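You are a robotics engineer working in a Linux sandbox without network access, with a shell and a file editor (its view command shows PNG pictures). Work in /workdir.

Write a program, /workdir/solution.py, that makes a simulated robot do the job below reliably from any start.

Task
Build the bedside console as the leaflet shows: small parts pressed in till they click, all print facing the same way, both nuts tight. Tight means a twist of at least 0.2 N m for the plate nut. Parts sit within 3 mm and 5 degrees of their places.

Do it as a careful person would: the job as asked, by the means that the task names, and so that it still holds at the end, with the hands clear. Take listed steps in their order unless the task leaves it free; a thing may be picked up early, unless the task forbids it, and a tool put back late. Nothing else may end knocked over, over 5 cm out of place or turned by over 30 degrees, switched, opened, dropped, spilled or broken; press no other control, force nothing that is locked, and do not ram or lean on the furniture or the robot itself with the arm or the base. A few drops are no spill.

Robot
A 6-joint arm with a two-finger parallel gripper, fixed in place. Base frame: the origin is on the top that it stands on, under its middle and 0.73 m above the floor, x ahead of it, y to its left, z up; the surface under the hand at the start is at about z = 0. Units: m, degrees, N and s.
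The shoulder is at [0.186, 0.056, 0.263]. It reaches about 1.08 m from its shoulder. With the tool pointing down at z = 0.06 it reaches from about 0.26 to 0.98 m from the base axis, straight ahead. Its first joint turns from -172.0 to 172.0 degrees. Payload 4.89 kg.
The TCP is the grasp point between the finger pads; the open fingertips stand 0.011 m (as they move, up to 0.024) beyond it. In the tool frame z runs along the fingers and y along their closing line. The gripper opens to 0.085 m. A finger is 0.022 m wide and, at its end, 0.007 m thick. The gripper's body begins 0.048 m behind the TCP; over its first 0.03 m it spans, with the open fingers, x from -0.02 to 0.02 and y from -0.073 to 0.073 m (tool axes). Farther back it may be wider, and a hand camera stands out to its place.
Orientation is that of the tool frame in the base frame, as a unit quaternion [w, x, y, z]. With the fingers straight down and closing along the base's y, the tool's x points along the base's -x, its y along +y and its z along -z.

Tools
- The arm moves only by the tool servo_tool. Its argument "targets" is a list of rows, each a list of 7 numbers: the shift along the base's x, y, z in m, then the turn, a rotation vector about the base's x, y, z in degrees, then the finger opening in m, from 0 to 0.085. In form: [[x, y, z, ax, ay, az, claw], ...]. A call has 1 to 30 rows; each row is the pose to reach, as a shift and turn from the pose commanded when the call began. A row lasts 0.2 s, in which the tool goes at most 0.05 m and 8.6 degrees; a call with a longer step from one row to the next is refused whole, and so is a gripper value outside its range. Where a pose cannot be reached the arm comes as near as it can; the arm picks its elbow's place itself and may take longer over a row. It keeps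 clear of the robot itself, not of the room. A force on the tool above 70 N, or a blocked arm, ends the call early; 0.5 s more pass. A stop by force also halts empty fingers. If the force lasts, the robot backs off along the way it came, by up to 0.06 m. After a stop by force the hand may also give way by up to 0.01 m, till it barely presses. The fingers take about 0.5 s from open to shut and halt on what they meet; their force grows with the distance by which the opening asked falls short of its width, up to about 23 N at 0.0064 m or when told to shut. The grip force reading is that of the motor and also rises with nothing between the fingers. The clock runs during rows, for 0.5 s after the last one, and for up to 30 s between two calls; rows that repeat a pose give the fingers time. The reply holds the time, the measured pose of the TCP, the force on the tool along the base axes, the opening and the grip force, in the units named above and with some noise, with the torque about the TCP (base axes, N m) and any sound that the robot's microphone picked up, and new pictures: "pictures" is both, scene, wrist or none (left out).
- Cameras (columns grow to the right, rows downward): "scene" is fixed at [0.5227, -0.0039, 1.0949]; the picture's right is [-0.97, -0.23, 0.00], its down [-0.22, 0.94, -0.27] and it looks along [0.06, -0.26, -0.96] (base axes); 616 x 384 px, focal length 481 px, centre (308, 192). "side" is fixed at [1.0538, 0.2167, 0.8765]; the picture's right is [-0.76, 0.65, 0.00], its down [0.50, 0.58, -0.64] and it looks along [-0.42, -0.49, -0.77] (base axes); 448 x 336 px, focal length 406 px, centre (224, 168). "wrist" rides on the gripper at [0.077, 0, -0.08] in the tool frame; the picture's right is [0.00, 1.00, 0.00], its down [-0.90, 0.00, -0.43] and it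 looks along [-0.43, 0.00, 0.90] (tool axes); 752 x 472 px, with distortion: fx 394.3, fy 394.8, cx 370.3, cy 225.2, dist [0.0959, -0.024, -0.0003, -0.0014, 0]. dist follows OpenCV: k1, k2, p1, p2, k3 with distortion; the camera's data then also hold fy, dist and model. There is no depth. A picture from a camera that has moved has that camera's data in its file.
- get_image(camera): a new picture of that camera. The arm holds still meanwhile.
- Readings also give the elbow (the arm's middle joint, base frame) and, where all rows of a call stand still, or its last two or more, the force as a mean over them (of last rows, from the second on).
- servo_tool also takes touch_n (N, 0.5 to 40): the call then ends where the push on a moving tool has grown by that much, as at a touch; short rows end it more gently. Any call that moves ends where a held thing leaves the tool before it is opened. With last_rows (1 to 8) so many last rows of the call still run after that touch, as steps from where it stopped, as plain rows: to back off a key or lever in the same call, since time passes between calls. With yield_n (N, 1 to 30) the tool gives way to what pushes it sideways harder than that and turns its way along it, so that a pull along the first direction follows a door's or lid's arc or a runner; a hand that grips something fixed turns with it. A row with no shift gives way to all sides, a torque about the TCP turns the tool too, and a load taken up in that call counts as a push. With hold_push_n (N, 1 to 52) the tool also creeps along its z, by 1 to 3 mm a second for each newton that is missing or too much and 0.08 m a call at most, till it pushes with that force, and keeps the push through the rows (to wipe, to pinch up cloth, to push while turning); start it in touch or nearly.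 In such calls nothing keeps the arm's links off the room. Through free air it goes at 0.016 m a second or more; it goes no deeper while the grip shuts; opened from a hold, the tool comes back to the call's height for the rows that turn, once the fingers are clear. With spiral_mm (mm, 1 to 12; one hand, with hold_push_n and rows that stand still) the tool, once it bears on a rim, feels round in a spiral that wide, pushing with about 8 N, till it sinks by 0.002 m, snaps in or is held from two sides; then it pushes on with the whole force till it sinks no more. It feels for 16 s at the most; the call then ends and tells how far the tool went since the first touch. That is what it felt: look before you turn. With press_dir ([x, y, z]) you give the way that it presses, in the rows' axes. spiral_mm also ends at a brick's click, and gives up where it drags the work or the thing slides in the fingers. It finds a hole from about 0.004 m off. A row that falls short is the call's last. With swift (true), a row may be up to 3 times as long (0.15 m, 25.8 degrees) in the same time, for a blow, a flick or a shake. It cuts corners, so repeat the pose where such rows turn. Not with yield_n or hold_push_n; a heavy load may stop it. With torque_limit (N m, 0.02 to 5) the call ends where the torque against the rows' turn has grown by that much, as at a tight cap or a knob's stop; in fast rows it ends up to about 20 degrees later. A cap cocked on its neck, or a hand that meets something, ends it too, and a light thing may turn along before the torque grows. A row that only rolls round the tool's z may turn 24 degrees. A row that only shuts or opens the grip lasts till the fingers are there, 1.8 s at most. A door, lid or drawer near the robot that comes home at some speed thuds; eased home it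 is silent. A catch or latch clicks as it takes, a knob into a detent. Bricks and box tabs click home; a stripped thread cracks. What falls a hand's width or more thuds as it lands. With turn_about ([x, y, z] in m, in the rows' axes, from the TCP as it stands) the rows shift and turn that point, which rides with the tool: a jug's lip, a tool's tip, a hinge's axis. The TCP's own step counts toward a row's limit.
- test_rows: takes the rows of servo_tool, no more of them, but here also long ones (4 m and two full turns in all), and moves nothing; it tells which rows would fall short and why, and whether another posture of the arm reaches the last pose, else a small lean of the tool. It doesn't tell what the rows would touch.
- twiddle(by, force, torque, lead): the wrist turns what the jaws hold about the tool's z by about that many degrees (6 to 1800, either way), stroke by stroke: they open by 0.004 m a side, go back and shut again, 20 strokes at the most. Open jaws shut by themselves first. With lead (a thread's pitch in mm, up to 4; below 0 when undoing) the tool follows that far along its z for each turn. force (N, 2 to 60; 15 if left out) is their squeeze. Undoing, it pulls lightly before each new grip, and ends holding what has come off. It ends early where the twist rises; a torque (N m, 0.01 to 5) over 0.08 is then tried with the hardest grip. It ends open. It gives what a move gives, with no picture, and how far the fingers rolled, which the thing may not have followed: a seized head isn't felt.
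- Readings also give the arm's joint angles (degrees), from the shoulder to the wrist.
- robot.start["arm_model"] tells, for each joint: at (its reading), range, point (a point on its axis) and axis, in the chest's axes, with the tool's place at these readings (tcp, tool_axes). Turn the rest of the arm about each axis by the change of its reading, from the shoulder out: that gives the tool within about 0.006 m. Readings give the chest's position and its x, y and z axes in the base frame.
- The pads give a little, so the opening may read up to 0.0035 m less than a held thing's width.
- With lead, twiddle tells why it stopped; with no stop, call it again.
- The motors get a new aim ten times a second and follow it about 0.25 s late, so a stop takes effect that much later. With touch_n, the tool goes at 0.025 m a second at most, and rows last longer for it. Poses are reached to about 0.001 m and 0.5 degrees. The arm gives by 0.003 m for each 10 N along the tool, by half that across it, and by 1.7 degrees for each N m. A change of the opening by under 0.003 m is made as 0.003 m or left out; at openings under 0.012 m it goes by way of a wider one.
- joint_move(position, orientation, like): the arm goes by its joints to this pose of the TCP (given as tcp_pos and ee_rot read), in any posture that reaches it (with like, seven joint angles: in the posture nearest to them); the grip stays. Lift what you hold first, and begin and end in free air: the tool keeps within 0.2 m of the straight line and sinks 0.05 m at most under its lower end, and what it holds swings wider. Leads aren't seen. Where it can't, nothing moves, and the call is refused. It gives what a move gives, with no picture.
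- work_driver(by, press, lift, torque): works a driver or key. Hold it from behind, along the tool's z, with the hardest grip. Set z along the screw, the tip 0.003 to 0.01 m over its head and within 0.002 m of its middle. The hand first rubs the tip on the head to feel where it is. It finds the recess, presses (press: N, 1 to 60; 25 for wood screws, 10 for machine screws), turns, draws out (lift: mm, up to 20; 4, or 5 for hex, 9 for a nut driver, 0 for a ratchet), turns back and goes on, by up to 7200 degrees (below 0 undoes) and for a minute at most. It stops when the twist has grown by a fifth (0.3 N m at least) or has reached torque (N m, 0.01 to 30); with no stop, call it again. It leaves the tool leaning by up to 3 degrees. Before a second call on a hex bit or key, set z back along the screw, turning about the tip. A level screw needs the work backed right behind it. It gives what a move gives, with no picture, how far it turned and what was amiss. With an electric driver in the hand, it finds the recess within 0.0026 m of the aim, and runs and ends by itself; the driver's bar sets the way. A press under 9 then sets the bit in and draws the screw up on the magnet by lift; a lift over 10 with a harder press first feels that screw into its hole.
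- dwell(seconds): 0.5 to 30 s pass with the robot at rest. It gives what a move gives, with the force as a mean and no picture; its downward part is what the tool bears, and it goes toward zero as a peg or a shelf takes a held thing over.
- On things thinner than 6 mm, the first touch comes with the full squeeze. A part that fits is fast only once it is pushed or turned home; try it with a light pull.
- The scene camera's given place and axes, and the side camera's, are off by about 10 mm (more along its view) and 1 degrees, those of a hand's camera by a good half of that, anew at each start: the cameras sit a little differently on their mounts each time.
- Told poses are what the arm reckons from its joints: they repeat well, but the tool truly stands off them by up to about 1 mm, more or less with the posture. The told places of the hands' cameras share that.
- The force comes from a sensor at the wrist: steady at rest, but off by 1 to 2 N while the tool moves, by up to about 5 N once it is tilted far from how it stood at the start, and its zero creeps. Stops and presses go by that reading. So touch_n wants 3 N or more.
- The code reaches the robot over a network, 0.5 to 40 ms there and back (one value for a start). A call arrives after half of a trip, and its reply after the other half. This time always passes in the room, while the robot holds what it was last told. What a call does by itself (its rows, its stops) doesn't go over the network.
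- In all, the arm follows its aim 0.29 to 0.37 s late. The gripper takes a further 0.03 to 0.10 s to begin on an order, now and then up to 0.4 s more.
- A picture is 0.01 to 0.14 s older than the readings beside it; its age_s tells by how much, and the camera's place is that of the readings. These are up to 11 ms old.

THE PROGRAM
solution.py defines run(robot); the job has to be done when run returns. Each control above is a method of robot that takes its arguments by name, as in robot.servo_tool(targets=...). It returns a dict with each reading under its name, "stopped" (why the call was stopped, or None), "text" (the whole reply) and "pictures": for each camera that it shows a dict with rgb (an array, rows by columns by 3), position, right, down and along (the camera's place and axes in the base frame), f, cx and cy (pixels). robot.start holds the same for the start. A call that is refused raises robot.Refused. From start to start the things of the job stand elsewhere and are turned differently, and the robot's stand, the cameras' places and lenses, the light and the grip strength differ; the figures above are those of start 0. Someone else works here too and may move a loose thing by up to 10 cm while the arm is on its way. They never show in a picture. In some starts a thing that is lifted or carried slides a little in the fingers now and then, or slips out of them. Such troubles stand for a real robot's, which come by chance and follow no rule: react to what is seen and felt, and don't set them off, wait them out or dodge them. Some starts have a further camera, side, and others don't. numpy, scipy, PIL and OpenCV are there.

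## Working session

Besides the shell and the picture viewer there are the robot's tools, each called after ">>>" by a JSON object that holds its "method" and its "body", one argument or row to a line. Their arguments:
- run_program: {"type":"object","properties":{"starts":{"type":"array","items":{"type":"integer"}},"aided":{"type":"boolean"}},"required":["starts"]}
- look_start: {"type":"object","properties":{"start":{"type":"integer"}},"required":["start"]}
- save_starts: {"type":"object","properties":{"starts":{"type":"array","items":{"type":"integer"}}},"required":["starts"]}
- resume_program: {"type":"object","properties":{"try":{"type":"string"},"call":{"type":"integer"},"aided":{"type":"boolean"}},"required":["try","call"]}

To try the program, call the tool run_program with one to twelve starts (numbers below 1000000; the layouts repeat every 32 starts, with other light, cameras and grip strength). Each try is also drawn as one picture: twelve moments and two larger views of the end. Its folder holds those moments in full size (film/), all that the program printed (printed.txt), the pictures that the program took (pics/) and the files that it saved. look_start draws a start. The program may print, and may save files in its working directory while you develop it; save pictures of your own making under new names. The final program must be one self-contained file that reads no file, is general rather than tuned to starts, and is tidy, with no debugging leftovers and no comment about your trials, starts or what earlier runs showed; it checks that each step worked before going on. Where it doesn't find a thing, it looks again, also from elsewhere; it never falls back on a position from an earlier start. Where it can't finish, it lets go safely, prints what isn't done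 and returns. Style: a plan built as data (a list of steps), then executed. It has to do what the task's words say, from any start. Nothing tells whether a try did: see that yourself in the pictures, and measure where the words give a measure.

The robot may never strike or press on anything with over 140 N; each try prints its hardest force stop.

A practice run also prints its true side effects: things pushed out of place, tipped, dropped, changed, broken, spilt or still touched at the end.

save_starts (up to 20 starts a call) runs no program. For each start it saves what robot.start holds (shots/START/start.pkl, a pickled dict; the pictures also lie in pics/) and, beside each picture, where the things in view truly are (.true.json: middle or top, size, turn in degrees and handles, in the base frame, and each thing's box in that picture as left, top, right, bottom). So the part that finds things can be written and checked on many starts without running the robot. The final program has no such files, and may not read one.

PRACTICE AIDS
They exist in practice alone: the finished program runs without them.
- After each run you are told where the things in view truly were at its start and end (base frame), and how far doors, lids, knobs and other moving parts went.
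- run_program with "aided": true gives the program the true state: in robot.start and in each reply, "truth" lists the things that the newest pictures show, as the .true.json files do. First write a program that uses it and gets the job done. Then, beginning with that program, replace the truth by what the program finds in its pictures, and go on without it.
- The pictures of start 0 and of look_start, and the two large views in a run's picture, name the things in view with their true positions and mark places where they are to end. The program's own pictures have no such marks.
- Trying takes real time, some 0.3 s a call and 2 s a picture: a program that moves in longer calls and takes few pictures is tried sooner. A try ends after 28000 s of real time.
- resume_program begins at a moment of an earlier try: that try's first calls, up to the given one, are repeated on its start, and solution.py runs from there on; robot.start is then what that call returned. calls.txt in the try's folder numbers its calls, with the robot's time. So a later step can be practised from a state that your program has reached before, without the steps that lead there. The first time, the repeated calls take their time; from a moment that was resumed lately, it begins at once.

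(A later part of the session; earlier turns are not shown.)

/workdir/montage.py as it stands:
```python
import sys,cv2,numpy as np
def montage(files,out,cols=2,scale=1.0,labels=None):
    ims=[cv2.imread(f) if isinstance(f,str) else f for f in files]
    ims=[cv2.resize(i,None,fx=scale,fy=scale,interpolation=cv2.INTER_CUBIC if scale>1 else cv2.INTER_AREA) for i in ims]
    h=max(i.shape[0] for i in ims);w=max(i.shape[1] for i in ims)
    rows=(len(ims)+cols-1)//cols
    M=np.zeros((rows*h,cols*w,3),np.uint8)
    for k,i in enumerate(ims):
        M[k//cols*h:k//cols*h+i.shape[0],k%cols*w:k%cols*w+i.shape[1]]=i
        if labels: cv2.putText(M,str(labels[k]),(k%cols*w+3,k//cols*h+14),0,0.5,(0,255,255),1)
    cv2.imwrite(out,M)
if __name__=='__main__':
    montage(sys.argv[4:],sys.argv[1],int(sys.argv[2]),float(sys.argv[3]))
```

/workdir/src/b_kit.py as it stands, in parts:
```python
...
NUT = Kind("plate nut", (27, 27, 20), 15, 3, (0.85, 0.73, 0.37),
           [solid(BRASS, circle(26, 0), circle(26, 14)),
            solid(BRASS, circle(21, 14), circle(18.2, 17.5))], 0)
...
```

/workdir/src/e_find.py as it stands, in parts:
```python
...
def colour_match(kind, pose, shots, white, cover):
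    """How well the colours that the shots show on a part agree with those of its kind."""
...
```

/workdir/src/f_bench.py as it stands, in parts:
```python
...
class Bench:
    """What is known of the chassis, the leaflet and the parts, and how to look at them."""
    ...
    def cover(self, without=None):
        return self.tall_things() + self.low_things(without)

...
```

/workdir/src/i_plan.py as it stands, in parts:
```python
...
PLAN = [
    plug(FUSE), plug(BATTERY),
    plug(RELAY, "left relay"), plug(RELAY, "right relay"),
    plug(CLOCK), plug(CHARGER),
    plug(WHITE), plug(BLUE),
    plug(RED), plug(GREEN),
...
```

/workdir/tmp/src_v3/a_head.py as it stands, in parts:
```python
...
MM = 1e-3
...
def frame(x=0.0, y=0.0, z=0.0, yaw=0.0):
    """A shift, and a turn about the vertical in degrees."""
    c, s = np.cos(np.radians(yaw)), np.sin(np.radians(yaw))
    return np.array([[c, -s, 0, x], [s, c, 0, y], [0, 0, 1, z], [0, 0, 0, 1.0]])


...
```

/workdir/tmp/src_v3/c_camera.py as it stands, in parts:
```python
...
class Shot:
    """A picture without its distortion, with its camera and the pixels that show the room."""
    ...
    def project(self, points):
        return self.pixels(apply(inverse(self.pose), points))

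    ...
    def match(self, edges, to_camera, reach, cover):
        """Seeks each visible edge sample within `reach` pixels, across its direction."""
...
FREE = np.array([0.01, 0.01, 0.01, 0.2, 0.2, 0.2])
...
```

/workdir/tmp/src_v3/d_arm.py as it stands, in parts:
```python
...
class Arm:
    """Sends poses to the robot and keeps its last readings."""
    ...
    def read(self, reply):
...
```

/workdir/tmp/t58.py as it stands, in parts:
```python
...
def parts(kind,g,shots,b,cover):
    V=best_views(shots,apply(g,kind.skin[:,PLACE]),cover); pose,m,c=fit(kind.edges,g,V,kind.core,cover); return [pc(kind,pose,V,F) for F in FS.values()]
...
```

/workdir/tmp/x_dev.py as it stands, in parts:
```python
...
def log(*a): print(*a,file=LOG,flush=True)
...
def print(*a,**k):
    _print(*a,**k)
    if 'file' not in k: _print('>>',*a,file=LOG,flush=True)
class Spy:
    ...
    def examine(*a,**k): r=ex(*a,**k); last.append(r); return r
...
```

View /workdir/tmp/m1.png

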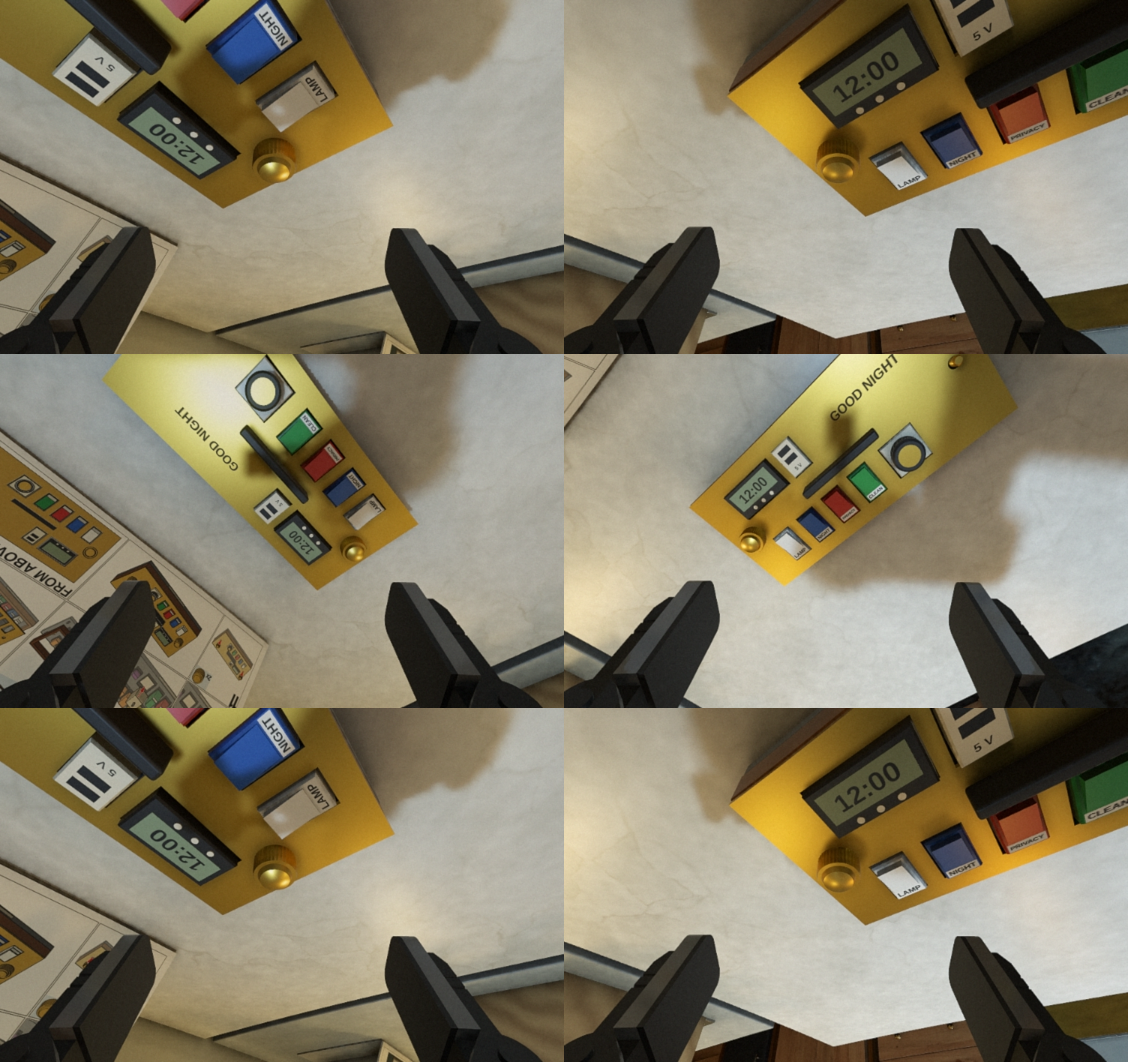

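```bash
cd /workdir; cat src/e_find.py
```

```text
# ---------------------------------------------------------------- finding the leaflet

LEAFLET_SLOPE = twist([0, 0, 0, np.radians(64), 0, 0])


def spot_leaflet(shots, chassis):
    """Likeness and pose of the middle of the foot of the leaflet behind the chassis."""
    pattern = np.full((100, 380, 3), (190, 180, 160), np.uint8)
    pattern[13:84, 210:362] = (150, 115, 45)
    for x, y, width, depth in WINDOWS:
        cv2.fillConvexPoly(pattern, (oblong(width, depth, 0, x, y)[:, :2] / 2
                                     + (286, 48)).astype(np.int32), (130, 130, 130))
    cv2.fillConvexPoly(pattern, np.array([(63, 50), (82, 93), (191, 64), (178, 12)]), (125, 95, 40))
    pattern = tints(cv2.GaussianBlur(pattern, (0, 0), 2)[::4, ::4])
    best = (-1.0, None)
    for behind in np.arange(0.12, 0.36, 0.005):
        plane = chassis @ frame(y=behind) @ LEAFLET_SLOPE @ frame(y=0.048)
        views = [shot.plan(plane, (0.5, 0.048), 0.004) for shot in shots
                 if apply(inverse(plane), shot.eye)[2] > 0.1]
        if not views:
            continue
        count = sum(covered.astype(np.float32) for _, covered in views)[..., None]
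        total = sum(tints(image) * covered[..., None] for image, covered in views)
        mean = (total + 0.1 * total.sum((0, 1)) / max(count.sum(), 1)) / (count + 0.1)
        likeness = cv2.matchTemplate(mean.astype(np.float32), pattern, cv2.TM_CCOEFF_NORMED)[0]
        if likeness.max() > best[0]:
            best = likeness.max(), chassis @ frame(likeness.argmax() * 0.004 - 0.33, behind)
    return best


# ---------------------------------------------------------------- finding the parts

def colour_likeness(tint, colour, white):
    """Near 1 where tints are those of a colour, whether lit, in the shade or washed out."""
    seen, expected = tint - tints(white), tints(white * colour) - tints(white)
    hue = expected[..., :2]
    share = np.clip((seen[..., :2] * hue).sum(-1) / ((hue * hue).sum(-1) + 1e-3), 0.65, 1.1)
    red, blue = (seen[..., k] - share * hue[..., k] for k in (0, 1))
    return np.exp(-0.5 * (((red - blue) / 0.65) ** 2 + ((red + blue) / 0.35) ** 2
                          + ((seen[..., 2] - expected[..., 2]) / 0.3) ** 2))


def slopes(image):
    """A picture's slopes along its rows and columns, and as vectors of twice their angle."""
    root = np.sqrt(image.astype(np.float32))
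    gx, gy = (cv2.Sobel(root, -1, k, 1 - k, scale=0.25) for k in (1, 0))
    return gx, gy, (gx * gx - gy * gy).sum(2), 2 * (gx * gy).sum(2)


class TopView:
    """Many shots laid on one level plane: mean tints, and edges as doubled-angle vectors."""

    def __init__(self, shots, plane, half, pitch, cover):
        self.plane, self.pitch = plane, pitch
        total = weights = 0
        for shot in shots:
            image, covered = shot.plan(plane, half, pitch)
            rows, columns = covered.shape
            v, u = np.mgrid[0:rows:8, 0:columns:8]
            points = self.place(u.ravel(), v.ravel(), covered.shape)
            weight = (~hidden(points, shot.eye, cover)) / (
                0.05 + np.linalg.norm(points - shot.eye, axis=1)) ** 4
            weight = cv2.resize(weight.reshape(u.shape).astype(np.float32), (columns, rows))
            weight *= cv2.erode(covered.astype(np.uint8), np.ones((3, 3), np.uint8))
            _, _, cos, sin = slopes(image)
            norm = np.hypot(cos, sin) + 0.5 ** 2
            total = total + np.dstack([tints(image), cos / norm, sin / norm]) * weight[..., None]
            weights = weights + weight
        mean = total / (weights[..., None] + 1e-3)
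        self.tint, self.edge = mean[..., :3], (mean[..., 3].copy(), mean[..., 4].copy())

    def place(self, u, v, shape):
        return apply(self.plane, np.c_[u - shape[1] // 2, v - shape[0] // 2, 0 * u] * self.pitch)

    def candidates(self, kind, white, taken):
        """The likeliest poses of a part whose top lies in the plane, off the boxes taken."""
        x, y, z = kind.edges[:, PLACE].T / MM
        outer = (np.abs(x) > kind.size[0] / 2 - 1.1) | (np.abs(y) > kind.size[1] / 2 - 1.1)
        outline = kind.edges[(np.abs(z - kind.top) < 1.2) & (np.abs(kind.edges[:, ALONG] @ UP) < 0.5)
                             & (outer | (kind.symmetry < 360) | kind.large)]
        step = np.degrees(4 * self.pitch / (np.hypot(*kind.size[:2]) * MM))
        colour = colour_likeness(self.tint, kind.colour, white).astype(np.float32)
        reach = int(np.linalg.norm(outline[:, :2], axis=1).max() / self.pitch) + 3

        def summed(image, points, values):
            kernel = np.zeros((2 * reach + 1, 2 * reach + 1), np.float32)
            u, v = (points[:, :2] / self.pitch + reach).round().astype(int).T
            np.add.at(kernel, (v, u), values / len(points))
            return cv2.filter2D(image, -1, cv2.GaussianBlur(kernel, (0, 0), 0.6),
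                                borderType=cv2.BORDER_CONSTANT)

        best, best_turn = np.zeros_like(colour), np.zeros_like(colour)
        for turn in np.arange(0, 360 if kind is PLATE else min(kind.symmetry, 180) or 1, step):
            points = apply(frame(yaw=turn), outline[:, PLACE])
            angles = 2 * (np.arctan2(outline[:, 4], outline[:, 3]) + np.radians(turn))
            score = -(summed(self.edge[0], points, np.cos(angles))
                      + summed(self.edge[1], points, np.sin(angles)))
            score *= summed(colour, apply(frame(yaw=turn), top_points(kind)), 1.0)
            best_turn[score > best] = turn
            best = np.maximum(best, score)
        poses = []
        while len(poses) < 6 and best.max() > 0.08:
            v, u = np.unravel_index(best.argmax(), best.shape)
            x, y, z = self.place(u, v, best.shape)[0]
            pose = frame(x, y, z, yaw_of(self.plane) + best_turn[v, u])
            if not overlaps(kind, pose, taken):
                poses.append(pose)
            cv2.circle(best, (int(u), int(v)), 6, 0, -1)
        return poses


def top_points(kind):
    """Points on a part's top face."""
    if kind.large:
        return kind.skin[:, PLACE]
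    u, v = np.mgrid[-0.25:0.26:0.1, -0.25:0.26:0.1]
    return np.c_[u.ravel() * kind.size[0], v.ravel() * kind.size[1], np.full(u.size, kind.top)] * MM


def overlaps(kind, pose, boxes):
    """Whether an upright part would stand on or in any of the boxes."""
    points = apply(pose, top_points(kind)) * [1, 1, 0] + 1.5 * MM * UP
    return clearance(np.c_[points, np.full(len(points), 2 * MM)], boxes) < 0


def best_views(shots, points, cover, count=4):
    """The shots that show these points best."""
    merits = [shot.sees(points, cover).mean() ** 2 / np.linalg.norm(points.mean(0) - shot.eye)
              for shot in shots]
    return [shots[k] for k in np.argsort(merits)[::-1][:count] if merits[k] > 0.3 * max(merits)]


def print_contrast(kind, pose, shots):
    """How much more print there is at a part's label than where it would be after a half turn,
    as the logarithm of the ratio; None if no shot shows both places."""
    x, y, width, depth, axis = kind.label
    energies = []
    for shot in shots:
        views = [shot.plan(pose @ frame(yaw=turn) @ frame(x * MM, y * MM, kind.top * MM),
                           (width * MM / 2, depth * MM / 2), 0.5 * MM) for turn in (0, 180)]
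        if unit(apply(inverse(pose), shot.eye))[2] > 0.45 and all(covered.all() for _, covered in views):
            energies.append([np.mean(np.diff(np.log(image.mean(2) + 12), axis=1 - axis) ** 2) + 1e-5
                             for image, _ in views])
    return np.subtract(*np.log(np.sum(energies, axis=0))) if energies else None


def colour_match(kind, pose, shots, white, cover):
    """How well the colours that the shots show on a part agree with those of its kind."""
    places, normals = apply(pose, kind.skin[:, PLACE]), kind.skin[:, NORMAL] @ pose[:3, :3].T
    total, weights = 0.0, 1e-3
    for shot in shots:
        weight = np.maximum((unit(shot.eye - places) * normals).sum(1), 0) * shot.sees(places, cover)
        seen = tints(shot.rgb[shot.cells(shot.project(places))])
        total += weight @ colour_likeness(seen, kind.skin[:, COLOUR], white)
        weights += weight.sum()
    return total / weights


@dataclass
class Sighting:
    """A pose that a part may have. The merit tells how well shape, colour and print fit there,
    and the weight how much evidence there is for it."""
    kind: Kind
    pose: np.ndarray
    merit: float = 0.0
    weight: float = 0.0


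def examine(kind, guess, shots, white, cover, spread=IN_PLANE):
    """Fits a part near a guess."""
    views = best_views(shots, apply(guess, kind.skin[:, PLACE]), cover)
    if not views:
        return Sighting(kind, guess)
    pose, merit, count = fit(kind.edges, guess, views, kind.core, cover, spread)
    merit *= np.sqrt(colour_match(kind, pose, views, white, cover))
    contrast = print_contrast(kind, pose, views) if kind.label else None
    if contrast is not None:
        merit *= 1 + 0.15 * np.tanh(contrast - 0.5)
    return Sighting(kind, pose, merit, (merit - 0.25) * count / len(views))


def sightings(kinds, shots, middle, half, white, cover, taken):
    """Where parts of these kinds may stand upright on the table, the likeliest first."""
    found, views = [], {}
    for kind in kinds:
        pitch = 3 * MM if kind.large else 1.5 * MM
        level = min((3, 16, 23, 34), key=lambda z: abs(z - kind.top)) * MM
        if (level, pitch) not in views:
            views[level, pitch] = TopView(shots, raised(middle, level), half, pitch, cover)
        found += [examine(kind, raised(pose, -level) @ frame(yaw=turn), shots, white, cover + taken)
                  for pose in views[level, pitch].candidates(kind, white, taken)
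                  for turn in ((0, 180) if kind.symmetry == 360 else (0,))]
    return sorted(found, key=lambda sighting: -sighting.merit)


# ---------------------------------------------------------------- finding a part that has fallen

class Clues:
    """A shot made ready for rating many poses of one kind of part at once."""

    def __init__(self, shot, kind, white):
        self.shot, smooth = shot, cv2.GaussianBlur(shot.rgb.astype(np.float32), (0, 0), 0.8)
        gx, gy, cos, sin = slopes(smooth)
        ridges = cv2.Canny(*((100 * g).astype(np.int16) for g in (gx, gy)), 14, 28, L2gradient=True) > 0
        angles = np.arctan2(sin, cos)
        by_direction = [ridges & (np.cos(angles - k * np.pi / 4) <= -0.7) for k in range(8)]
        self.gaps = np.array([cv2.distanceTransform(np.uint8(~on), cv2.DIST_L2, 3) for on in by_direction])
        colours, self.which = np.unique(kind.skin[:, COLOUR], axis=0, return_inverse=True)
        self.colours = np.array([colour_likeness(tints(smooth), colour, white) for colour in colours])
        self.edges, self.skin = kind.edges.astype(np.float32), kind.skin.astype(np.float32)

    def rate(self, poses, slack, samples):
        """For each pose, the share of its edges that lie within about `slack` metres of one in
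        the picture, and the share of its skin that has the right colour."""
        shot, to_camera = self.shot, (inverse(self.shot.pose) @ poses).astype(np.float32)
        turn, shift = to_camera[:, :3, :3].transpose(0, 2, 1), to_camera[:, None, :3, 3]
        eye = -(shift @ to_camera[:, :3, :3])[:, 0]

        def facing(rows, normal):
            return eye @ rows[:, normal].T > (rows[:, normal] * rows[:, PLACE]).sum(1)

        def share(values, visible, cells):
            return (np.where(shot.free[cells], values, 0.3) * visible).sum(1) / (visible.sum(1) + 1)

        edges = self.edges[np.linspace(0, len(self.edges) - 1, samples).astype(int)]
        places, along = edges[:, PLACE] @ turn + shift, edges[:, ALONG] @ turn
        du, dv = (along[..., k] * places[..., 2] - places[..., k] * along[..., 2] for k in (0, 1))
        cells = shot.cells(shot.pixels(places))
        gaps = self.gaps[((np.arctan2(dv, du) * (8 / np.pi) + 16.5).astype(int) % 8, *cells)]
        a, b = facing(edges, FACE_A), facing(edges, FACE_B)
        shape = share(1 / (1 + (gaps * places[..., 2] / (slack * shot.lens[0, 0])) ** 2),
                      np.where(edges[:, OUTLINE] > 0, a ^ b, a | b), cells)
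        rows = np.linspace(0, len(self.skin) - 1, min(samples // 2, len(self.skin))).astype(int)
        cells = shot.cells(shot.pixels(self.skin[rows, PLACE] @ turn + shift))
        return shape, share(self.colours[(self.which.ravel()[rows], *cells)],
                            facing(self.skin[rows], NORMAL), cells)


class Ground:
    """The height of the table and of the things on it, round a pose on the table."""
    PITCH, CELLS = 2 * MM, 500

    def __init__(self, middle, boxes):
        self.corner, self.table = middle[:2, 3] - self.PITCH * self.CELLS / 2, middle[2, 3]
        self.heights = np.full((self.CELLS, self.CELLS), self.table, np.float32)
        corners = np.array(list(itertools.product((-1, 1), repeat=3)))
        for points in sorted((apply(pose, half * corners) for pose, half in boxes),
                             key=lambda points: points[:, 2].max()):
            cv2.fillConvexPoly(self.heights, cv2.convexHull(self.cells(points)), points[:, 2].max())

    def cells(self, points):
        return np.clip((points[..., :2] - self.corner) / self.PITCH, 0, self.CELLS - 1).astype(np.int32)

    def gap(self, kind, poses):
        """How far a part floats over the ground in each of these poses."""
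        hull = kind.hull[::3 if kind.large else 5]
        points = hull @ poses[:, :3, :3].transpose(0, 2, 1) + poses[:, None, :3, 3]
        cells = self.cells(points)
        return (points[..., 2] - self.heights[cells[..., 1], cells[..., 0]]).min(1)

    def bears(self, kind, pose):
        """Whether a part can lie so: not in the air, and not inside another thing."""
        centre = apply(pose, kind.centre)
        column, row = self.cells(centre)
        return (self.gap(kind, pose[None])[0] < 0.006
                and (kind.large or centre[2] > self.heights[row, column] - 0.007))


def likely_poses(kind, near, scatter, shots, white, ground):
    """Poses round a place in which a part may lie, however it has fallen. Many random poses are
    let down on the ground, and the best of them are improved in ever smaller steps."""
    random = np.random.default_rng(len(shots))
    clues = [Clues(shot, kind, white) for shot in shots]
    quarter_turns = Rotation.create_group("O").as_matrix()

    def rate(poses, slack, samples):
        ratings = []
        for batch in np.array_split(poses, len(poses) // 2000 + 1):
            shape, colour = np.mean([clue.rate(batch, slack, samples) for clue in clues], axis=0)
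            gap = ground.gap(kind, batch)
            ratings.append(shape * colour - 20 * np.maximum(np.abs(gap + 0.003) - 0.006, 0))
        return np.concatenate(ratings)

    def shaken(poses, count, shift, turns):
        """So many copies of each pose, shifted at random and turned about the part's centre."""
        poses = np.repeat(poses, count, axis=0)
        centres = poses[:, :3, :3] @ kind.centre + poses[:, :3, 3]
        centres += random.normal(0, shift, centres.shape)
        poses[:, :3, :3] = turns(poses[:, :3, :3])
        poses[:, :3, 3] = centres - poses[:, :3, :3] @ kind.centre
        return poses

    def tipped(spread):
        def turned(axes):
            return Rotation.from_rotvec(random.normal(0, spread, (len(axes), 3))).as_matrix() @ axes
        return turned

    def tumbled(axes):
        flat = tipped((0, 0, 4))(quarter_turns[random.integers(24, size=len(axes))])
        return np.where(random.random((len(axes), 1, 1)) < 0.5, flat, tipped(2)(flat))

    def let_down(poses):
        poses[:, 2, 3] -= np.concatenate([ground.gap(kind, batch) for batch in np.array_split(poses, 50)])
        return poses

    def best_of(poses, count, slack, samples, keep):
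        """The best of each run of `count` poses, and of these the `keep` best."""
        ratings = rate(poses, slack, samples).reshape(-1, count)
        best = np.arange(len(ratings)) * count + ratings.argmax(1)
        return poses[best[np.argsort(-ratings.max(1))[:keep]]]

    def improved(poses, schedule):
        for step, keep in schedule:
            trials = shaken(poses, 30, step, tipped(step / np.abs(kind.hull - kind.centre).max()))
            trials[::30] = poses
            poses = best_of(trials, 30, max(0.7 * step, 0.8 * MM), 120, keep)
        return poses

    def distinct(poses, count):
        chosen = []
        for pose in poses:
            if all(not alike(kind, pose, other) for other in chosen):
                chosen.append(pose)
        return np.array(chosen[:count])

    turns = tipped((0.12, 0.08, 0.25)) if kind.large else tumbled
    poses = best_of(let_down(shaken(near[None], int(1.3e6 * scatter), scatter, turns)), 1, 4 * MM, 48, 400)
    if not kind.large:
        poses = best_of(let_down(shaken(poses, 150, 4 * MM, tumbled)), 150, 3 * MM, 48, 300)
    poses = improved(poses, [(4 * MM, 200), (3 * MM, 150), (3 * MM, 100), (2 * MM, 80), (2 * MM, 60),
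                             (1.2 * MM, 60), (1.2 * MM, 60), (0.7 * MM, 60)])
    if not kind.large:
        poses = shaken(distinct(poses, 3), 24, 0, lambda axes: axes @ np.resize(quarter_turns, axes.shape))
        poses = improved(poses, [(2 * MM, 72), (1.2 * MM, 60), (1.2 * MM, 50), (0.7 * MM, 50)])
    return distinct(poses, 12)


def alike(kind, a, b):
    """Whether two poses of a part look much the same."""
    off = inverse(a) @ b
    spin = abs(wrap(yaw_of(off) * 360 / kind.symmetry)) * kind.symmetry / 360 if kind.symmetry else 0
    return (np.linalg.norm(apply(off, kind.centre) - kind.centre) < 5 * MM
            and max(tilt_of(off), spin) < (3 if kind.large else 15))


def levelled(kind, pose, table):
    """The pose laid flat on the table if it is nearly so."""
    if not kind.symmetry:
        pose = pose @ frame(yaw=np.degrees(np.arctan2(pose[2, 1], pose[2, 0])))
    for rest in kind.rests():
        off = pose @ inverse(rest)
        flat = frame(*apply(pose, kind.centre)[:2], table, yaw_of(off)) @ rest
        if np.abs(apply(flat, kind.hull) - apply(pose, kind.hull)).max() < 2.5 * MM:
            return flat
    return pose
```

```bash
cd /workdir; cat src/c_camera.py | sed -n 1,175p; cat tmp/t55.py | head -40
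```

```text
# ---------------------------------------------------------------- pictures

def finger_length(opening):
    """How far the fingertips stand beyond the TCP."""
    return np.interp(opening, [0, 0.012, 0.025, 0.04, 0.055, 0.07, 0.085],
                     [0.0244, 0.0246, 0.0243, 0.0228, 0.0203, 0.0166, 0.011])


def finger_hulls(opening):
    """Corners, in the tool frame, of convex pieces that enclose the two fingers."""
    gap, tip = opening / 2, finger_length(opening)
    pieces = [[(0.011, gap, tip), (0.011, gap + 0.007, tip), (0.011, gap, tip - 0.038)],
              [(0.008, gap + 0.011, tip - 0.002), (0.008, gap + 0.015, tip - 0.03),
               (0.011, gap + 0.007, tip - 0.038)],
              [(0.02, gap + 0.002, tip - 0.034), (0.02, gap + 0.02, tip - 0.03),
               (0.014, gap + 0.038, tip - 0.033), (0.014, 0.08, -0.06), (0.02, gap / 2, -0.05)]]
    return [np.array([(u * x, v * y, z) for x, y, z in piece for u in (-1, 1)])
            for piece in pieces for v in (-1, 1)]


class Shot:
    """A picture without its distortion, with its camera and the pixels that show the room."""

    def __init__(self, picture, mount=np.eye(4), tool=None, opening=None):
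        self.lens = np.array([[picture["f"], 0, picture["cx"]],
                              [0, picture.get("fy", picture["f"]), picture["cy"]], [0, 0, 1]])
        rgb = np.asarray(picture["rgb"], np.uint8)
        self.size = rgb.shape[1::-1]
        maps = cv2.initUndistortRectifyMap(self.lens, np.array(picture.get("dist", [0.0] * 5)),
                                           None, self.lens, self.size, cv2.CV_32FC1)
        self.rgb = cv2.remap(rgb, *maps, cv2.INTER_CUBIC, borderMode=cv2.BORDER_REPLICATE)
        self.inside = cv2.remap(np.ones(rgb.shape[:2], np.uint8), *maps, cv2.INTER_NEAREST)
        u, _, v = np.linalg.svd(np.array([picture[k] for k in ("right", "down", "along")]).T)
        self.told = np.eye(4)
        self.told[:3, :3], self.told[:3, 3] = u @ v, picture["position"]
        self.tool, self.opening = tool, opening
        self.remount(mount)

    def remount(self, mount):
        """Sets how the camera truly stands off its told pose."""
        self.pose = self.told @ mount
        self.eye = self.pose[:3, 3]
        free = self.inside.copy()
        if self.tool is not None:
            for hull in finger_hulls(self.opening):
                corners = self.project(apply(self.tool, hull)).round().astype(np.int32)
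                cv2.fillConvexPoly(free, cv2.convexHull(corners), 0)
        self.free = cv2.erode(free, np.ones((7, 7), np.uint8), borderValue=0)

    def pixels(self, points):
        """Where points given in the camera's axes fall."""
        flat = points[..., :2] / np.maximum(points[..., 2:], 0.01)
        return flat * self.lens[[0, 1], [0, 1]] + self.lens[:2, 2]

    def project(self, points):
        return self.pixels(apply(inverse(self.pose), points))

    def cells(self, pixels):
        """Rows and columns of the nearest pixels within the picture."""
        return tuple(np.clip(pixels[..., k] + 0.5, 0, self.size[k] - 1).astype(int) for k in (1, 0))

    def shows(self, pixels):
        return self.free[self.cells(pixels)] > 0

    def sees(self, points, cover):
        return self.shows(self.project(points)) & ~hidden(points, self.eye, cover)

    def plan(self, pose, half, pitch):
        """The picture laid on the plane z = 0 of a pose, within these half sizes, with rows
        along its y and columns along its x, and the cells that it covers."""
        size = tuple(2 * int(round(h / pitch)) + 1 for h in half)
        cells = np.array([[pitch, 0, -pitch * (size[0] // 2)], [0, pitch, -pitch * (size[1] // 2)],
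                          [0, 0, 0], [0, 0, 1]])
        to_pixels = self.lens @ (inverse(self.pose) @ pose)[:3] @ cells
        blur = 0.4 * pitch * self.lens[0, 0] / max(abs(apply(inverse(pose), self.eye)[2]), 0.05)
        rgb = cv2.GaussianBlur(self.rgb, (0, 0), blur) if blur > 0.5 else self.rgb
        image = cv2.warpPerspective(rgb, to_pixels, size, flags=cv2.INTER_LINEAR
                                    | cv2.WARP_INVERSE_MAP, borderMode=cv2.BORDER_REPLICATE)
        covered = cv2.warpPerspective(self.free, to_pixels, size, flags=cv2.WARP_INVERSE_MAP) > 0
        ahead = (to_pixels[2, 0] * np.arange(size[0]) + to_pixels[2, 2]
                 + to_pixels[2, 1] * np.arange(size[1])[:, None]) > 0
        return image, covered & ahead

    def match(self, edges, to_camera, reach, cover):
        """Seeks each visible edge sample within `reach` pixels, across its direction."""
        eye = inverse(to_camera)[:3, 3]
        sight = eye - edges[:, PLACE]
        a, b = ((edges[:, face] * sight).sum(1) > 0 for face in (FACE_A, FACE_B))
        edges = edges[np.where(edges[:, OUTLINE] > 0, a ^ b, a | b)]
        edges = edges[self.shows(self.pixels(apply(to_camera, edges[:, PLACE])))]
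        edges = edges[~hidden(edges[:, PLACE], eye, cover)]
        if not len(edges):
            return Matches(self, np.zeros((0, 3)), np.zeros((0, 2)), np.zeros((0, 2)), np.zeros(0))
        at, ahead, bright = (self.pixels(apply(to_camera, edges[:, PLACE] + MM * shift))
                             for shift in (0, edges[:, ALONG], edges[:, BRIGHT]))
        along = unit(ahead - at)
        across = along[:, ::-1] * [-1, 1]
        steps = np.arange(-reach - 1, reach + 1.01, 0.5)
        line = at[:, None] + steps[:, None] * across[:, None]
        profile = sum(np.sqrt(cv2.remap(self.rgb, (line + k * along[:, None]).astype(np.float32),
                                        None, cv2.INTER_CUBIC).astype(np.float32))
                      for k in (-2, -1, 0, 1, 2)) / 5
        change = profile[:, 2:] - profile[:, :-2]
        slope = np.linalg.norm(change, axis=2)
        slope *= change.sum(2) * ((bright - at) * across).sum(1)[:, None] >= 0
        left, middle, right = slope[:, :-2], slope[:, 1:-1], slope[:, 2:]
        steps = steps[2:-2]
        merit = ((middle >= left) & (middle > right)) * middle / (middle + 1.0) * np.exp(
            -(steps / reach) ** 2)
        best = np.arange(len(edges)), merit.argmax(1)
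        left, middle, right = left[best], middle[best], right[best]
        offset = steps[best[1]] + 0.25 * (left - right) / np.minimum(left - 2 * middle + right, -1e-6)
        strength = (merit[best] > 0) * middle ** 2 / (middle ** 2 + 0.3 ** 2)
        return Matches(self, edges[:, PLACE], at + np.clip(offset, -reach, reach)[:, None] * across,
                       across, strength)


@dataclass
class Matches:
    """Model points and the edges found for them in one shot."""
    shot: Shot
    points: np.ndarray
    found: np.ndarray
    across: np.ndarray
    strength: np.ndarray

    def misses(self, to_camera):
        return ((self.shot.pixels(apply(to_camera, self.points)) - self.found) * self.across).sum(1)


def adjust(matches, to_cameras, values, spread, tolerance):
    """Robust least squares: the values, each expected within its spread of zero, for which
    the model-to-camera poses to_cameras(values) best explain the matches."""
    def misses(trial):
        return np.concatenate([m.misses(pose) for m, pose in zip(matches, to_cameras(trial))])

    strength = np.concatenate([m.strength for m in matches])
    free = np.flatnonzero(spread)
    scale = np.eye(len(values))[free] * np.asarray(spread)[free, None]
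    now = misses(values)
    slopes = np.array([(misses(values + 0.01 * row) - now) / 0.01 for row in scale]).T
    prior, step = values[free] / np.asarray(spread)[free], np.zeros(len(free))
    for _ in range(6):
        weight = strength / (1 + ((now + slopes @ step) / tolerance) ** 2)
        step = -np.linalg.solve((slopes.T * weight) @ slopes + np.eye(len(free)),
                                (slopes.T * weight) @ now + prior)
    return values + step @ scale


def support(matches, to_cameras, tolerance=1.0):
    """The share of the visible samples that lie on an edge, and how many are visible."""
    good = np.concatenate([m.strength * np.exp(-0.5 * (m.misses(pose) / tolerance) ** 2)
                           for m, pose in zip(matches, to_cameras)])
    return good.sum() / (len(good) + 3), len(good)


IN_PLANE = np.array([0.01, 0.01, 0, 0, 0, 0.2])     # how far a fit may shift and turn a thing
FREE = np.array([0.01, 0.01, 0.01, 0.2, 0.2, 0.2])


def fit(edges, guess, shots, own=(), others=(), spread=IN_PLANE, reaches=(6, 4, 3, 2, 2)):
    """The pose near a guess at which an edge model fits the shots, its support and how many of
    its samples show. `own` boxes move with the model and `others` stand in the room;
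    both may hide edges."""
    def moved(values):
        return pivot @ twist(values) @ inverse(pivot) @ guess

    def to_cameras(values):
        pose = moved(values)
        return [inverse(shot.pose) @ pose for shot in shots]

    values, pivot = np.zeros(6), frame(*apply(guess, edges[:, PLACE].mean(0)))
    cover = list(own) + placed(inverse(guess), others)
    for reach in reaches:
exec(open('/workdir/dev.py').read())
CAM=np.eye(4); CAM[:3,3]=[0.077,0,-0.08]; CAM[:3,:3]=np.array([[0,1,0],[-0.9,0,-0.43],[-0.43,0,0.9]]).T; u,_,v=np.linalg.svd(CAM[:3,:3]); CAM[:3,:3]=u@v
def pic(run,n,mount=np.eye(4),opening=0.085):
    p=json.load(open(f'/workdir/runs/{run}/pics/{n:03d}_wrist.json')); p['rgb']=cv2.imread(f'/workdir/runs/{run}/pics/{n:03d}_wrist.png')[:,:,::-1].copy()
    s=Shot(p); s.tool=s.told@inverse(CAM); s.opening=opening; s.remount(mount); s.n=n; return s
def numbers(run): return sorted(int(f.split('/')[-1].split('_')[0]) for f in glob.glob(f'/workdir/runs/{run}/pics/*_wrist.png'))
class FakeArm:
    width=0.085
def rebuild(run,x,y,yaw):
    N=numbers(run); shots=[pic(run,n) for n in N[1:7]]; guess=spot_chassis(shots[0],frame(x,y,0,yaw),0.12,range(-40,41,2),0.003)[1]
    rough=[spot_chassis(s,guess,0.04,range(-4,5,2),0.002)[1] for s in shots]; ch,mount,q=calibrate(shots,rough); print('cal',six(ch),six(mount),q)
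    b=Bench(FakeArm(),[s.kind for s in PLAN]); b.chassis,b.mount=ch,mount
    shots=[pic(run,n,mount) for n in N[1:26]]; b.white=np.median([np.median(s.rgb[s.free>0],axis=0) for s in shots],axis=0); l,b.leaflet=spot_leaflet(shots,ch); print('leaflet',l,b.white)
    return b,shots
if __name__=='__main__':
    run='038_start384601'; b,shots=rebuild(run,0.55,-0.23,180); N=numbers(run)
    b.identify(shots); print('lost',[p.kind.name for p in b.lost()])
    for p in b.parts: print(p.kind.name,None if p.pose is None else (six(p.pose)[:2],round(yaw_of(p.pose))))
    pickle.dump((b.chassis,b.mount,b.white,b.leaflet),open('tmp/s384601.pkl','wb'))
```

```bash
cd /workdir; sed -n 175,244p src/c_camera.py; cat dev.py | head -30; cat > tmp/t60.py <<'E'
exec(open('/workdir/dev.py').read())
import collections
class FakeArm: width=0.085
def load(run):
    D=pickle.load(open(f'/workdir/runs/{run}/out.pkl','rb'))
    b=Bench(FakeArm(),[s.kind for s in PLAN]); b.chassis,b.mount,b.leaflet,b.white=D['chassis'],D['mount'],D['leaflet'],D['white']
    for p,(_,pose,m,*r) in zip(b.parts,D['parts']): p.pose,p.mounted=pose,m
    return D,b
def shot(o,b):
    p=dict(o['pictures']['wrist']); p['rgb']=cv2.imdecode(p['rgb'],1)
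    a=Arm.__new__(Arm); a.sounds=''; a.read(o); return Shot(p,b.mount,a.pose,a.width)
if __name__=='__main__':
  for run in sorted(glob.glob('/workdir/runs/042*'))+sorted(glob.glob('/workdir/runs/037*')):
    run=run.split('/')[-1]; D,b=load(run)
    q=[o for o in D['out'] if o['tag']=='plate nut lies']
    for k in range(len(q)-1):
        if q[k+1]['n']-q[k]['n']>3: continue
        if k and q[k]['n']-q[k-1]['n']<=3: continue
        shots=[shot(o,b) for o in q[k:k+2]]
        part=min(b.parts[-2:],key=lambda p:np.linalg.norm(shots[0].project(p.pose[:3,3])-(370,300)))
        goal=part.pose; out=[]
        for g in [goal]+[goal@frame(yaw=t)@frame(1.5*MM) for t in (0,100,200,300)]:
            s=examine(NUT,g,shots,b.white,b.cover(part),FREE); out.append((round(float(s.merit),2),round(float(colour_match(NUT,s.pose,shots,b.white,b.cover(part))),2)))
        print(run,q[k]['n'],out)
E
python3 tmp/t60.py
```

```text
    for reach in reaches:
        matches = [shot.match(edges, pose, reach, cover)
                   for shot, pose in zip(shots, to_cameras(values))]
        values = adjust(matches, to_cameras, values, spread, max(0.5, reach / 3))
    return (moved(values), *support(matches, to_cameras(values)))


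# ---------------------------------------------------------------- finding the chassis

def tints(rgb):
    """Colour features that change little with the light."""
    red, green, blue = np.moveaxis(np.log(np.asarray(rgb, np.float32) + 12), -1, 0)
    return np.stack([red - green, blue - green, 0.4 * (red + green + blue) / 3], axis=-1)


def chassis_pattern(pitch, fitted):
    """The chassis from above, with these kinds of part on these seats."""
    image = np.full((161, 321, 3), (150, 155, 160), np.uint8)
    image[12:149, 10:311] = (80, 90, 108)
    for x, y, width, depth, colour in SOCKETS.values():
        for border, shade in ((3, 35), (-1, colour)):
            u, v = width // 2 + border, depth // 2 + border
            image[80 + y - v:81 + y + v, 160 + x - u:161 + x + u] = shade
    for kind, seat in sorted(fitted, key=lambda pair: pair[1][2, 3] + pair[0].top * MM):
        for pose, half in placed(seat, kind.boxes):
            corners = apply(pose, oblong(*2 * half[:2], 0))[:, :2] / MM + (160, 80)
            cv2.fillConvexPoly(image, corners.round().astype(np.int32), np.multiply(kind.colour, 150))
    step = int(round(pitch / MM))
    return tints(cv2.GaussianBlur(image, (0, 0), step / 2)[::step, ::step])


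def spot_chassis(shot, near, radius, turns, pitch, fitted=()):
    """Where, round a pose, a shot looks most like the chassis: likeness and pose."""
    pattern = chassis_pattern(pitch, fitted)
    level = min(0.018 + 0.003 * len(fitted), 0.045)
    best = (-1.0, near)
    for turn in turns:
        axes = near @ frame(yaw=turn)
        image, covered = shot.plan(raised(axes, level), (radius + 0.16, radius + 0.08), pitch)
        image[~covered] = np.median(shot.rgb, axis=(0, 1))
        likeness = cv2.matchTemplate(tints(image), pattern, cv2.TM_CCOEFF_NORMED)
        _, peak, _, (u, v) = cv2.minMaxLoc(likeness)
        if peak > best[0]:
            rows, columns = likeness.shape
            best = (peak, axes @ frame((u - columns // 2) * pitch, (v - rows // 2) * pitch))
    return best


def calibrate(shots, sightings):
    """The chassis's pose and the hand camera's mount from several shots of the chassis and
    its rough pose in each, and the support that these have."""
    guess = sightings[0]

    def to_cameras(values):
        chassis, mount = guess @ twist(values[:6]), twist(values[6:])
        return [inverse(shot.told @ mount) @ chassis for shot in shots]

    spread = np.array([0.03, 0.03, 0.001, 0, 0, 0.1] + [0.007] * 3 + [0.012] * 3)
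    corners = np.repeat(oblong(120, 50, DECK + 3) * MM, 2, axis=0)
    matches = [Matches(shot, corners, shot.project(apply(pose, corners)), np.tile(np.eye(2), (4, 1)),
                       np.ones(8)) for shot, pose in zip(shots, sightings)]
    values = np.zeros(12)
    for tolerance in (30, 5):
        values = adjust(matches, to_cameras, values, spread, tolerance)
    for reach in (7, 5, 4, 3, 2, 2, 2):
        matches = [shot.match(CHASSIS_EDGES, pose, reach, SOCKET_WALLS)
                   for shot, pose in zip(shots, to_cameras(values))]
        values = adjust(matches, to_cameras, values, spread, max(0.5, reach / 4))
    return guess @ twist(values[:6]), twist(values[6:]), support(matches, to_cameras(values))[0]

import sys; sys.path.insert(0,"/workdir")
import glob,pickle,json,time
for f in sorted(glob.glob('/workdir/src/[a-y]_*.py')): exec(compile(open(f).read(),f,'exec'))
from montage import montage
np.set_printoptions(suppress=True,linewidth=170,precision=3)
def gam(i): return (255*(i[:,:,::-1]/255.)**0.6).astype(np.uint8)
def pose_from(r):
    w,x,y,z=unit(np.array(r['ee_rot'],float)); T=np.eye(4)
    from scipy.spatial.transform import Rotation
    T[:3,:3]=Rotation.from_quat([x,y,z,w]).as_matrix(); T[:3,3]=r['tcp_pos']; return T
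def mkshot(r,mount=np.eye(4)): return Shot(r['pictures']['wrist'],mount,pose_from(r),r['grip_width'])
def six(T): return np.r_[T[:3,3]*1e3,turn_between(np.eye(4),T)].round(2)
def overlay(shot,edges,pose,own=(),others=(),scale=3,half=80,reach=2):
    tc=inverse(shot.pose)@pose; m=shot.match(edges,tc,reach,list(own)+placed(inverse(pose),others))
    c=shot.project(apply(pose,edges[:,:3].mean(0))).astype(int); rgb=gam(shot.rgb); rgb[shot.free==0,0]//=2
    im=cv2.copyMakeBorder(rgb,half,half,half,half,0); c=np.clip(c,0,[751,471]); im=cv2.resize(im[c[1]:c[1]+2*half,c[0]:c[0]+2*half],None,fx=scale,fy=scale,interpolation=cv2.INTER_CUBIC)
    for u,d,s in zip(shot.pixels(apply(tc,m.points)),m.misses(tc),m.strength):
        cv2.circle(im,tuple(np.round((u-c+half+0.5)*scale-0.5).astype(int).tolist()),1,(0,255,0) if abs(d)<0.7 and s>0.4 else (0,0,255),-1)
    return im
KINDS={k.name:k for k in (FUSE,BATTERY,RELAY,CLOCK,CHARGER,DIMMER,WHITE,BLUE,RED,GREEN,CAP,NUT,SURROUND,PLATE)}
def truth_of(k):
    seen={}
    for f in glob.glob(f'/workdir/shots/{k%32}/pics/*.true.json'):
        for t in json.load(open(f))['things']: seen[(t['name'],tuple(t['centre']))]=t
    return list(seen.values())
def load(k,run='008'):
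    import os
    ch,o=pickle.load(open(f'/workdir/runs/{run}_start{k}/out.pkl','rb')); f=f'/workdir/tmp/cal_{run}_{k}.pkl'
    if not os.path.exists(f):
        shots=[mkshot(r) for r in o[:6]]
042_start100 522 [(0.67, 0.7), (0.68, 0.7), (0.67, 0.71), (0.68, 0.71), (0.67, 0.71)]
042_start100 603 [(0.67, 0.73), (0.68, 0.75), (0.68, 0.73), (0.63, 0.73), (0.67, 0.74)]
042_start103 516 [(0.37, 0.76), (0.36, 0.77), (0.66, 0.74), (0.64, 0.74), (0.68, 0.75)]
042_start103 523 [(0.62, 0.56), (0.61, 0.54), (0.6, 0.54), (0.62, 0.56), (0.63, 0.58)]
042_start103 585 [(0.71, 0.74), (0.71, 0.74), (0.72, 0.75), (0.71, 0.76), (0.7, 0.74)]
042_start103 675 [(0.71, 0.76), (0.71, 0.77), (0.68, 0.75), (0.71, 0.76), (0.7, 0.75)]
042_start106 588 [(0.64, 0.65), (0.64, 0.65), (0.65, 0.68), (0.64, 0.67), (0.63, 0.63)]
042_start106 695 [(0.63, 0.7), (0.62, 0.69), (0.63, 0.69), (0.62, 0.7), (0.63, 0.69)]
042_start110 457 [(0.64, 0.71), (0.45, 0.73), (0.63, 0.71), (0.62, 0.7), (0.6, 0.72)]
042_start110 543 [(0.61, 0.73), (0.43, 0.73), (0.37, 0.75), (0.6, 0.73), (0.6, 0.72)]
042_start113 495 [(0.7, 0.7), (0.55, 0.7), (0.69, 0.68), (0.71, 0.71), (0.7, 0.69)]
042_start113 572 [(0.66, 0.73), (0.72, 0.77), (0.7, 0.74), (0.7, 0.75), (0.7, 0.73)]
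042_start117 523 [(0.66, 0.63), (0.61, 0.64), (0.61, 0.63), (0.6, 0.62), (0.6, 0.64)]
042_start117 594 [(0.66, 0.7), (0.66, 0.7), (0.63, 0.69), (0.65, 0.7), (0.63, 0.71)]
042_start122 534 [(0.64, 0.7), (0.64, 0.67), (0.64, 0.68), (0.59, 0.67), (0.63, 0.68)]
042_start122 618 [(0.67, 0.71), (0.68, 0.73), (0.68, 0.72), (0.68, 0.72), (0.67, 0.72)]
042_start97 519 [(0.62, 0.65), (0.66, 0.67), (0.64, 0.64), (0.55, 0.68), (0.62, 0.64)]
042_start97 601 [(0.67, 0.72), (0.54, 0.73), (0.4, 0.71), (0.52, 0.75), (0.68, 0.72)]
```

```bash
cd /workdir; grep -h -A2 -E '#[0-9]+ \[8\] ' runs/04[012]*/log.txt | cut -c1-110 | grep -v '^--'; python3 - <<'E'
import re,glob,numpy as np
v=[]
for f in glob.glob('/workdir/runs/0[34]*/log.txt'):
    cur=''
    for l in open(f):
        if l.startswith('=='): cur=l[3:8]
        m=re.match(r'  lies True (\S+) \[(.*?)\]',l)
        if m and cur in('teak ','face '):
            s=[float(x) for x in m[2].split(',')]; r=np.radians(s[3:])
            if len(s)==6: v.append((abs(s[2])+abs(r[0])*68+abs(r[1])*150, max(abs(s[0])+abs(r[2])*68,abs(s[1])+abs(r[2])*150),float(m[1])))
v=np.array(v); print(len(v)); print(np.sort(v[:,0])[-10:].round(1),np.sort(v[:,1])[-10:].round(1),np.sort(v[:,2])[:10])
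E
```

```text
   #674 [8] t 1131.7 z 0.054 F [-5.3, 2.6, 4.4] Tz -0.05 w 0.0099 
  release [ 0.7  0.4 -0.1] Tz -0.05
  lies True 0.69 [-0.1, 0.4, -0.2, -0.2, 0.0, 0.2] ([-0.9, 1.6, -0.5], -0.2, 'tilt', 0, 0) [0.69, 0.69]
   #707 [8] t 1179.4 z 0.0553 F [-5.7, 2.0, 7.6] Tz 0.0 w 0.0099 
  release [1.4 0.2 1.2] Tz 0.03
  lies True 0.72 [0.5, -0.1, -0.3, -0.1, 0.1, 0.3] ([-0.9, 0.8, -0.5], -0.2, 'tilt', 0, 0) [0.72, 0.72, 0.69]
   #376 [8] t 651.9 z 0.0806 F [-0.8, 0.4, 3.8] Tz 0.09 w 0.008 
   #378 [8, 2] t 669.6 z 0.0796 F [-13.6, 6.6, 7.8] Tz 0.54 w 0.0085 went: [-0.0003, -0.0009, -0.0009]
   #380 [8, 2] t 687.6 z 0.0782 F [2.3, 7.2, 3.9] Tz 0.62 w 0.0092 went: [-0.0008, -0.0001, -0.0012]
   #332 [8] t 591.9 z 0.0581 F [-4.7, 2.4, 5.6] Tz 0.02 w 0.0101 
   #334 [8, 2] t 598.1 z 0.0581 F [0.6, -0.2, 1.1] Tz -0.01 w 0.0101 went: [-0.0012, 0.0009, -0.0002] | stoppe
   #335 [8, 2] t 603.1 z 0.0576 F [0.6, 0.3, 0.3] Tz 0.05 w 0.0101 went: [0.0011, -0.0008, -0.0002] | stopped 
   #457 [8] t 778.0 z 0.0766 F [0.4, -0.6, 3.2] Tz 0.01 w 0.008 
  release [-0.4  0.1  2.1] Tz 0.01
  lies False 0.67 [1.0, -0.6, 1.7, -0.0, 0.5, 0.2] ([0.2, -1.5, -2.1], 0.1, 'tilt', 0, 1) [0.67, 0.67, 0.67, 0
   #387 [8] t 650.6 z 0.0757 F [-2.8, -0.2, -1.9] Tz 0.03 w 0.0079 
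  release [ 0.6 -0.1  1.9] Tz 0.04
  lies True 0.79 [-1.1, 0.6, -0.0, 0.1, 0.0, 0.1] ([-0.7, -0.1, -0.7], 0.1, 'tilt', 0, 0) [0.79, 0.79, 0.79, 0
   #370 [8] t 660.5 z 0.0547 F [-3.3, -3.3, 5.2] Tz 0.25 w 0.01 
  release [ 0.9 -0.1  1.1] Tz 0.25
  lies True 0.73 [-1.3, 0.5, 0.2, 0.2, -0.0, -0.1] ([0.7, -0.2, -1.0], -0.1, 'tilt', 0, 0) [0.73, 0.73, 0.69]
   #431 [8] t 752.9 z 0.0834 F [-3.0, -2.1, -0.4] Tz 0.01 w 0.0079 
   #433 [8, 2] t 757.1 z 0.0731 F [0.6, 0.6, -1.6] Tz -0.01 w 0.0079 went: [-0.001, -0.0001, -0.0054] | stoppe
  release [ 1.2 -0.3 -0.4] Tz -0.01
70
[0.8 0.8 0.8 0.8 0.9 0.9 0.9 1.  1.1 2.9] [1.5 1.6 1.6 1.6 1.6 1.6 1.8 1.8 2.  2.6] [0.66 0.66 0.69 0.69 0.69 0.69 0.71 0.72 0.72 0.72]
```

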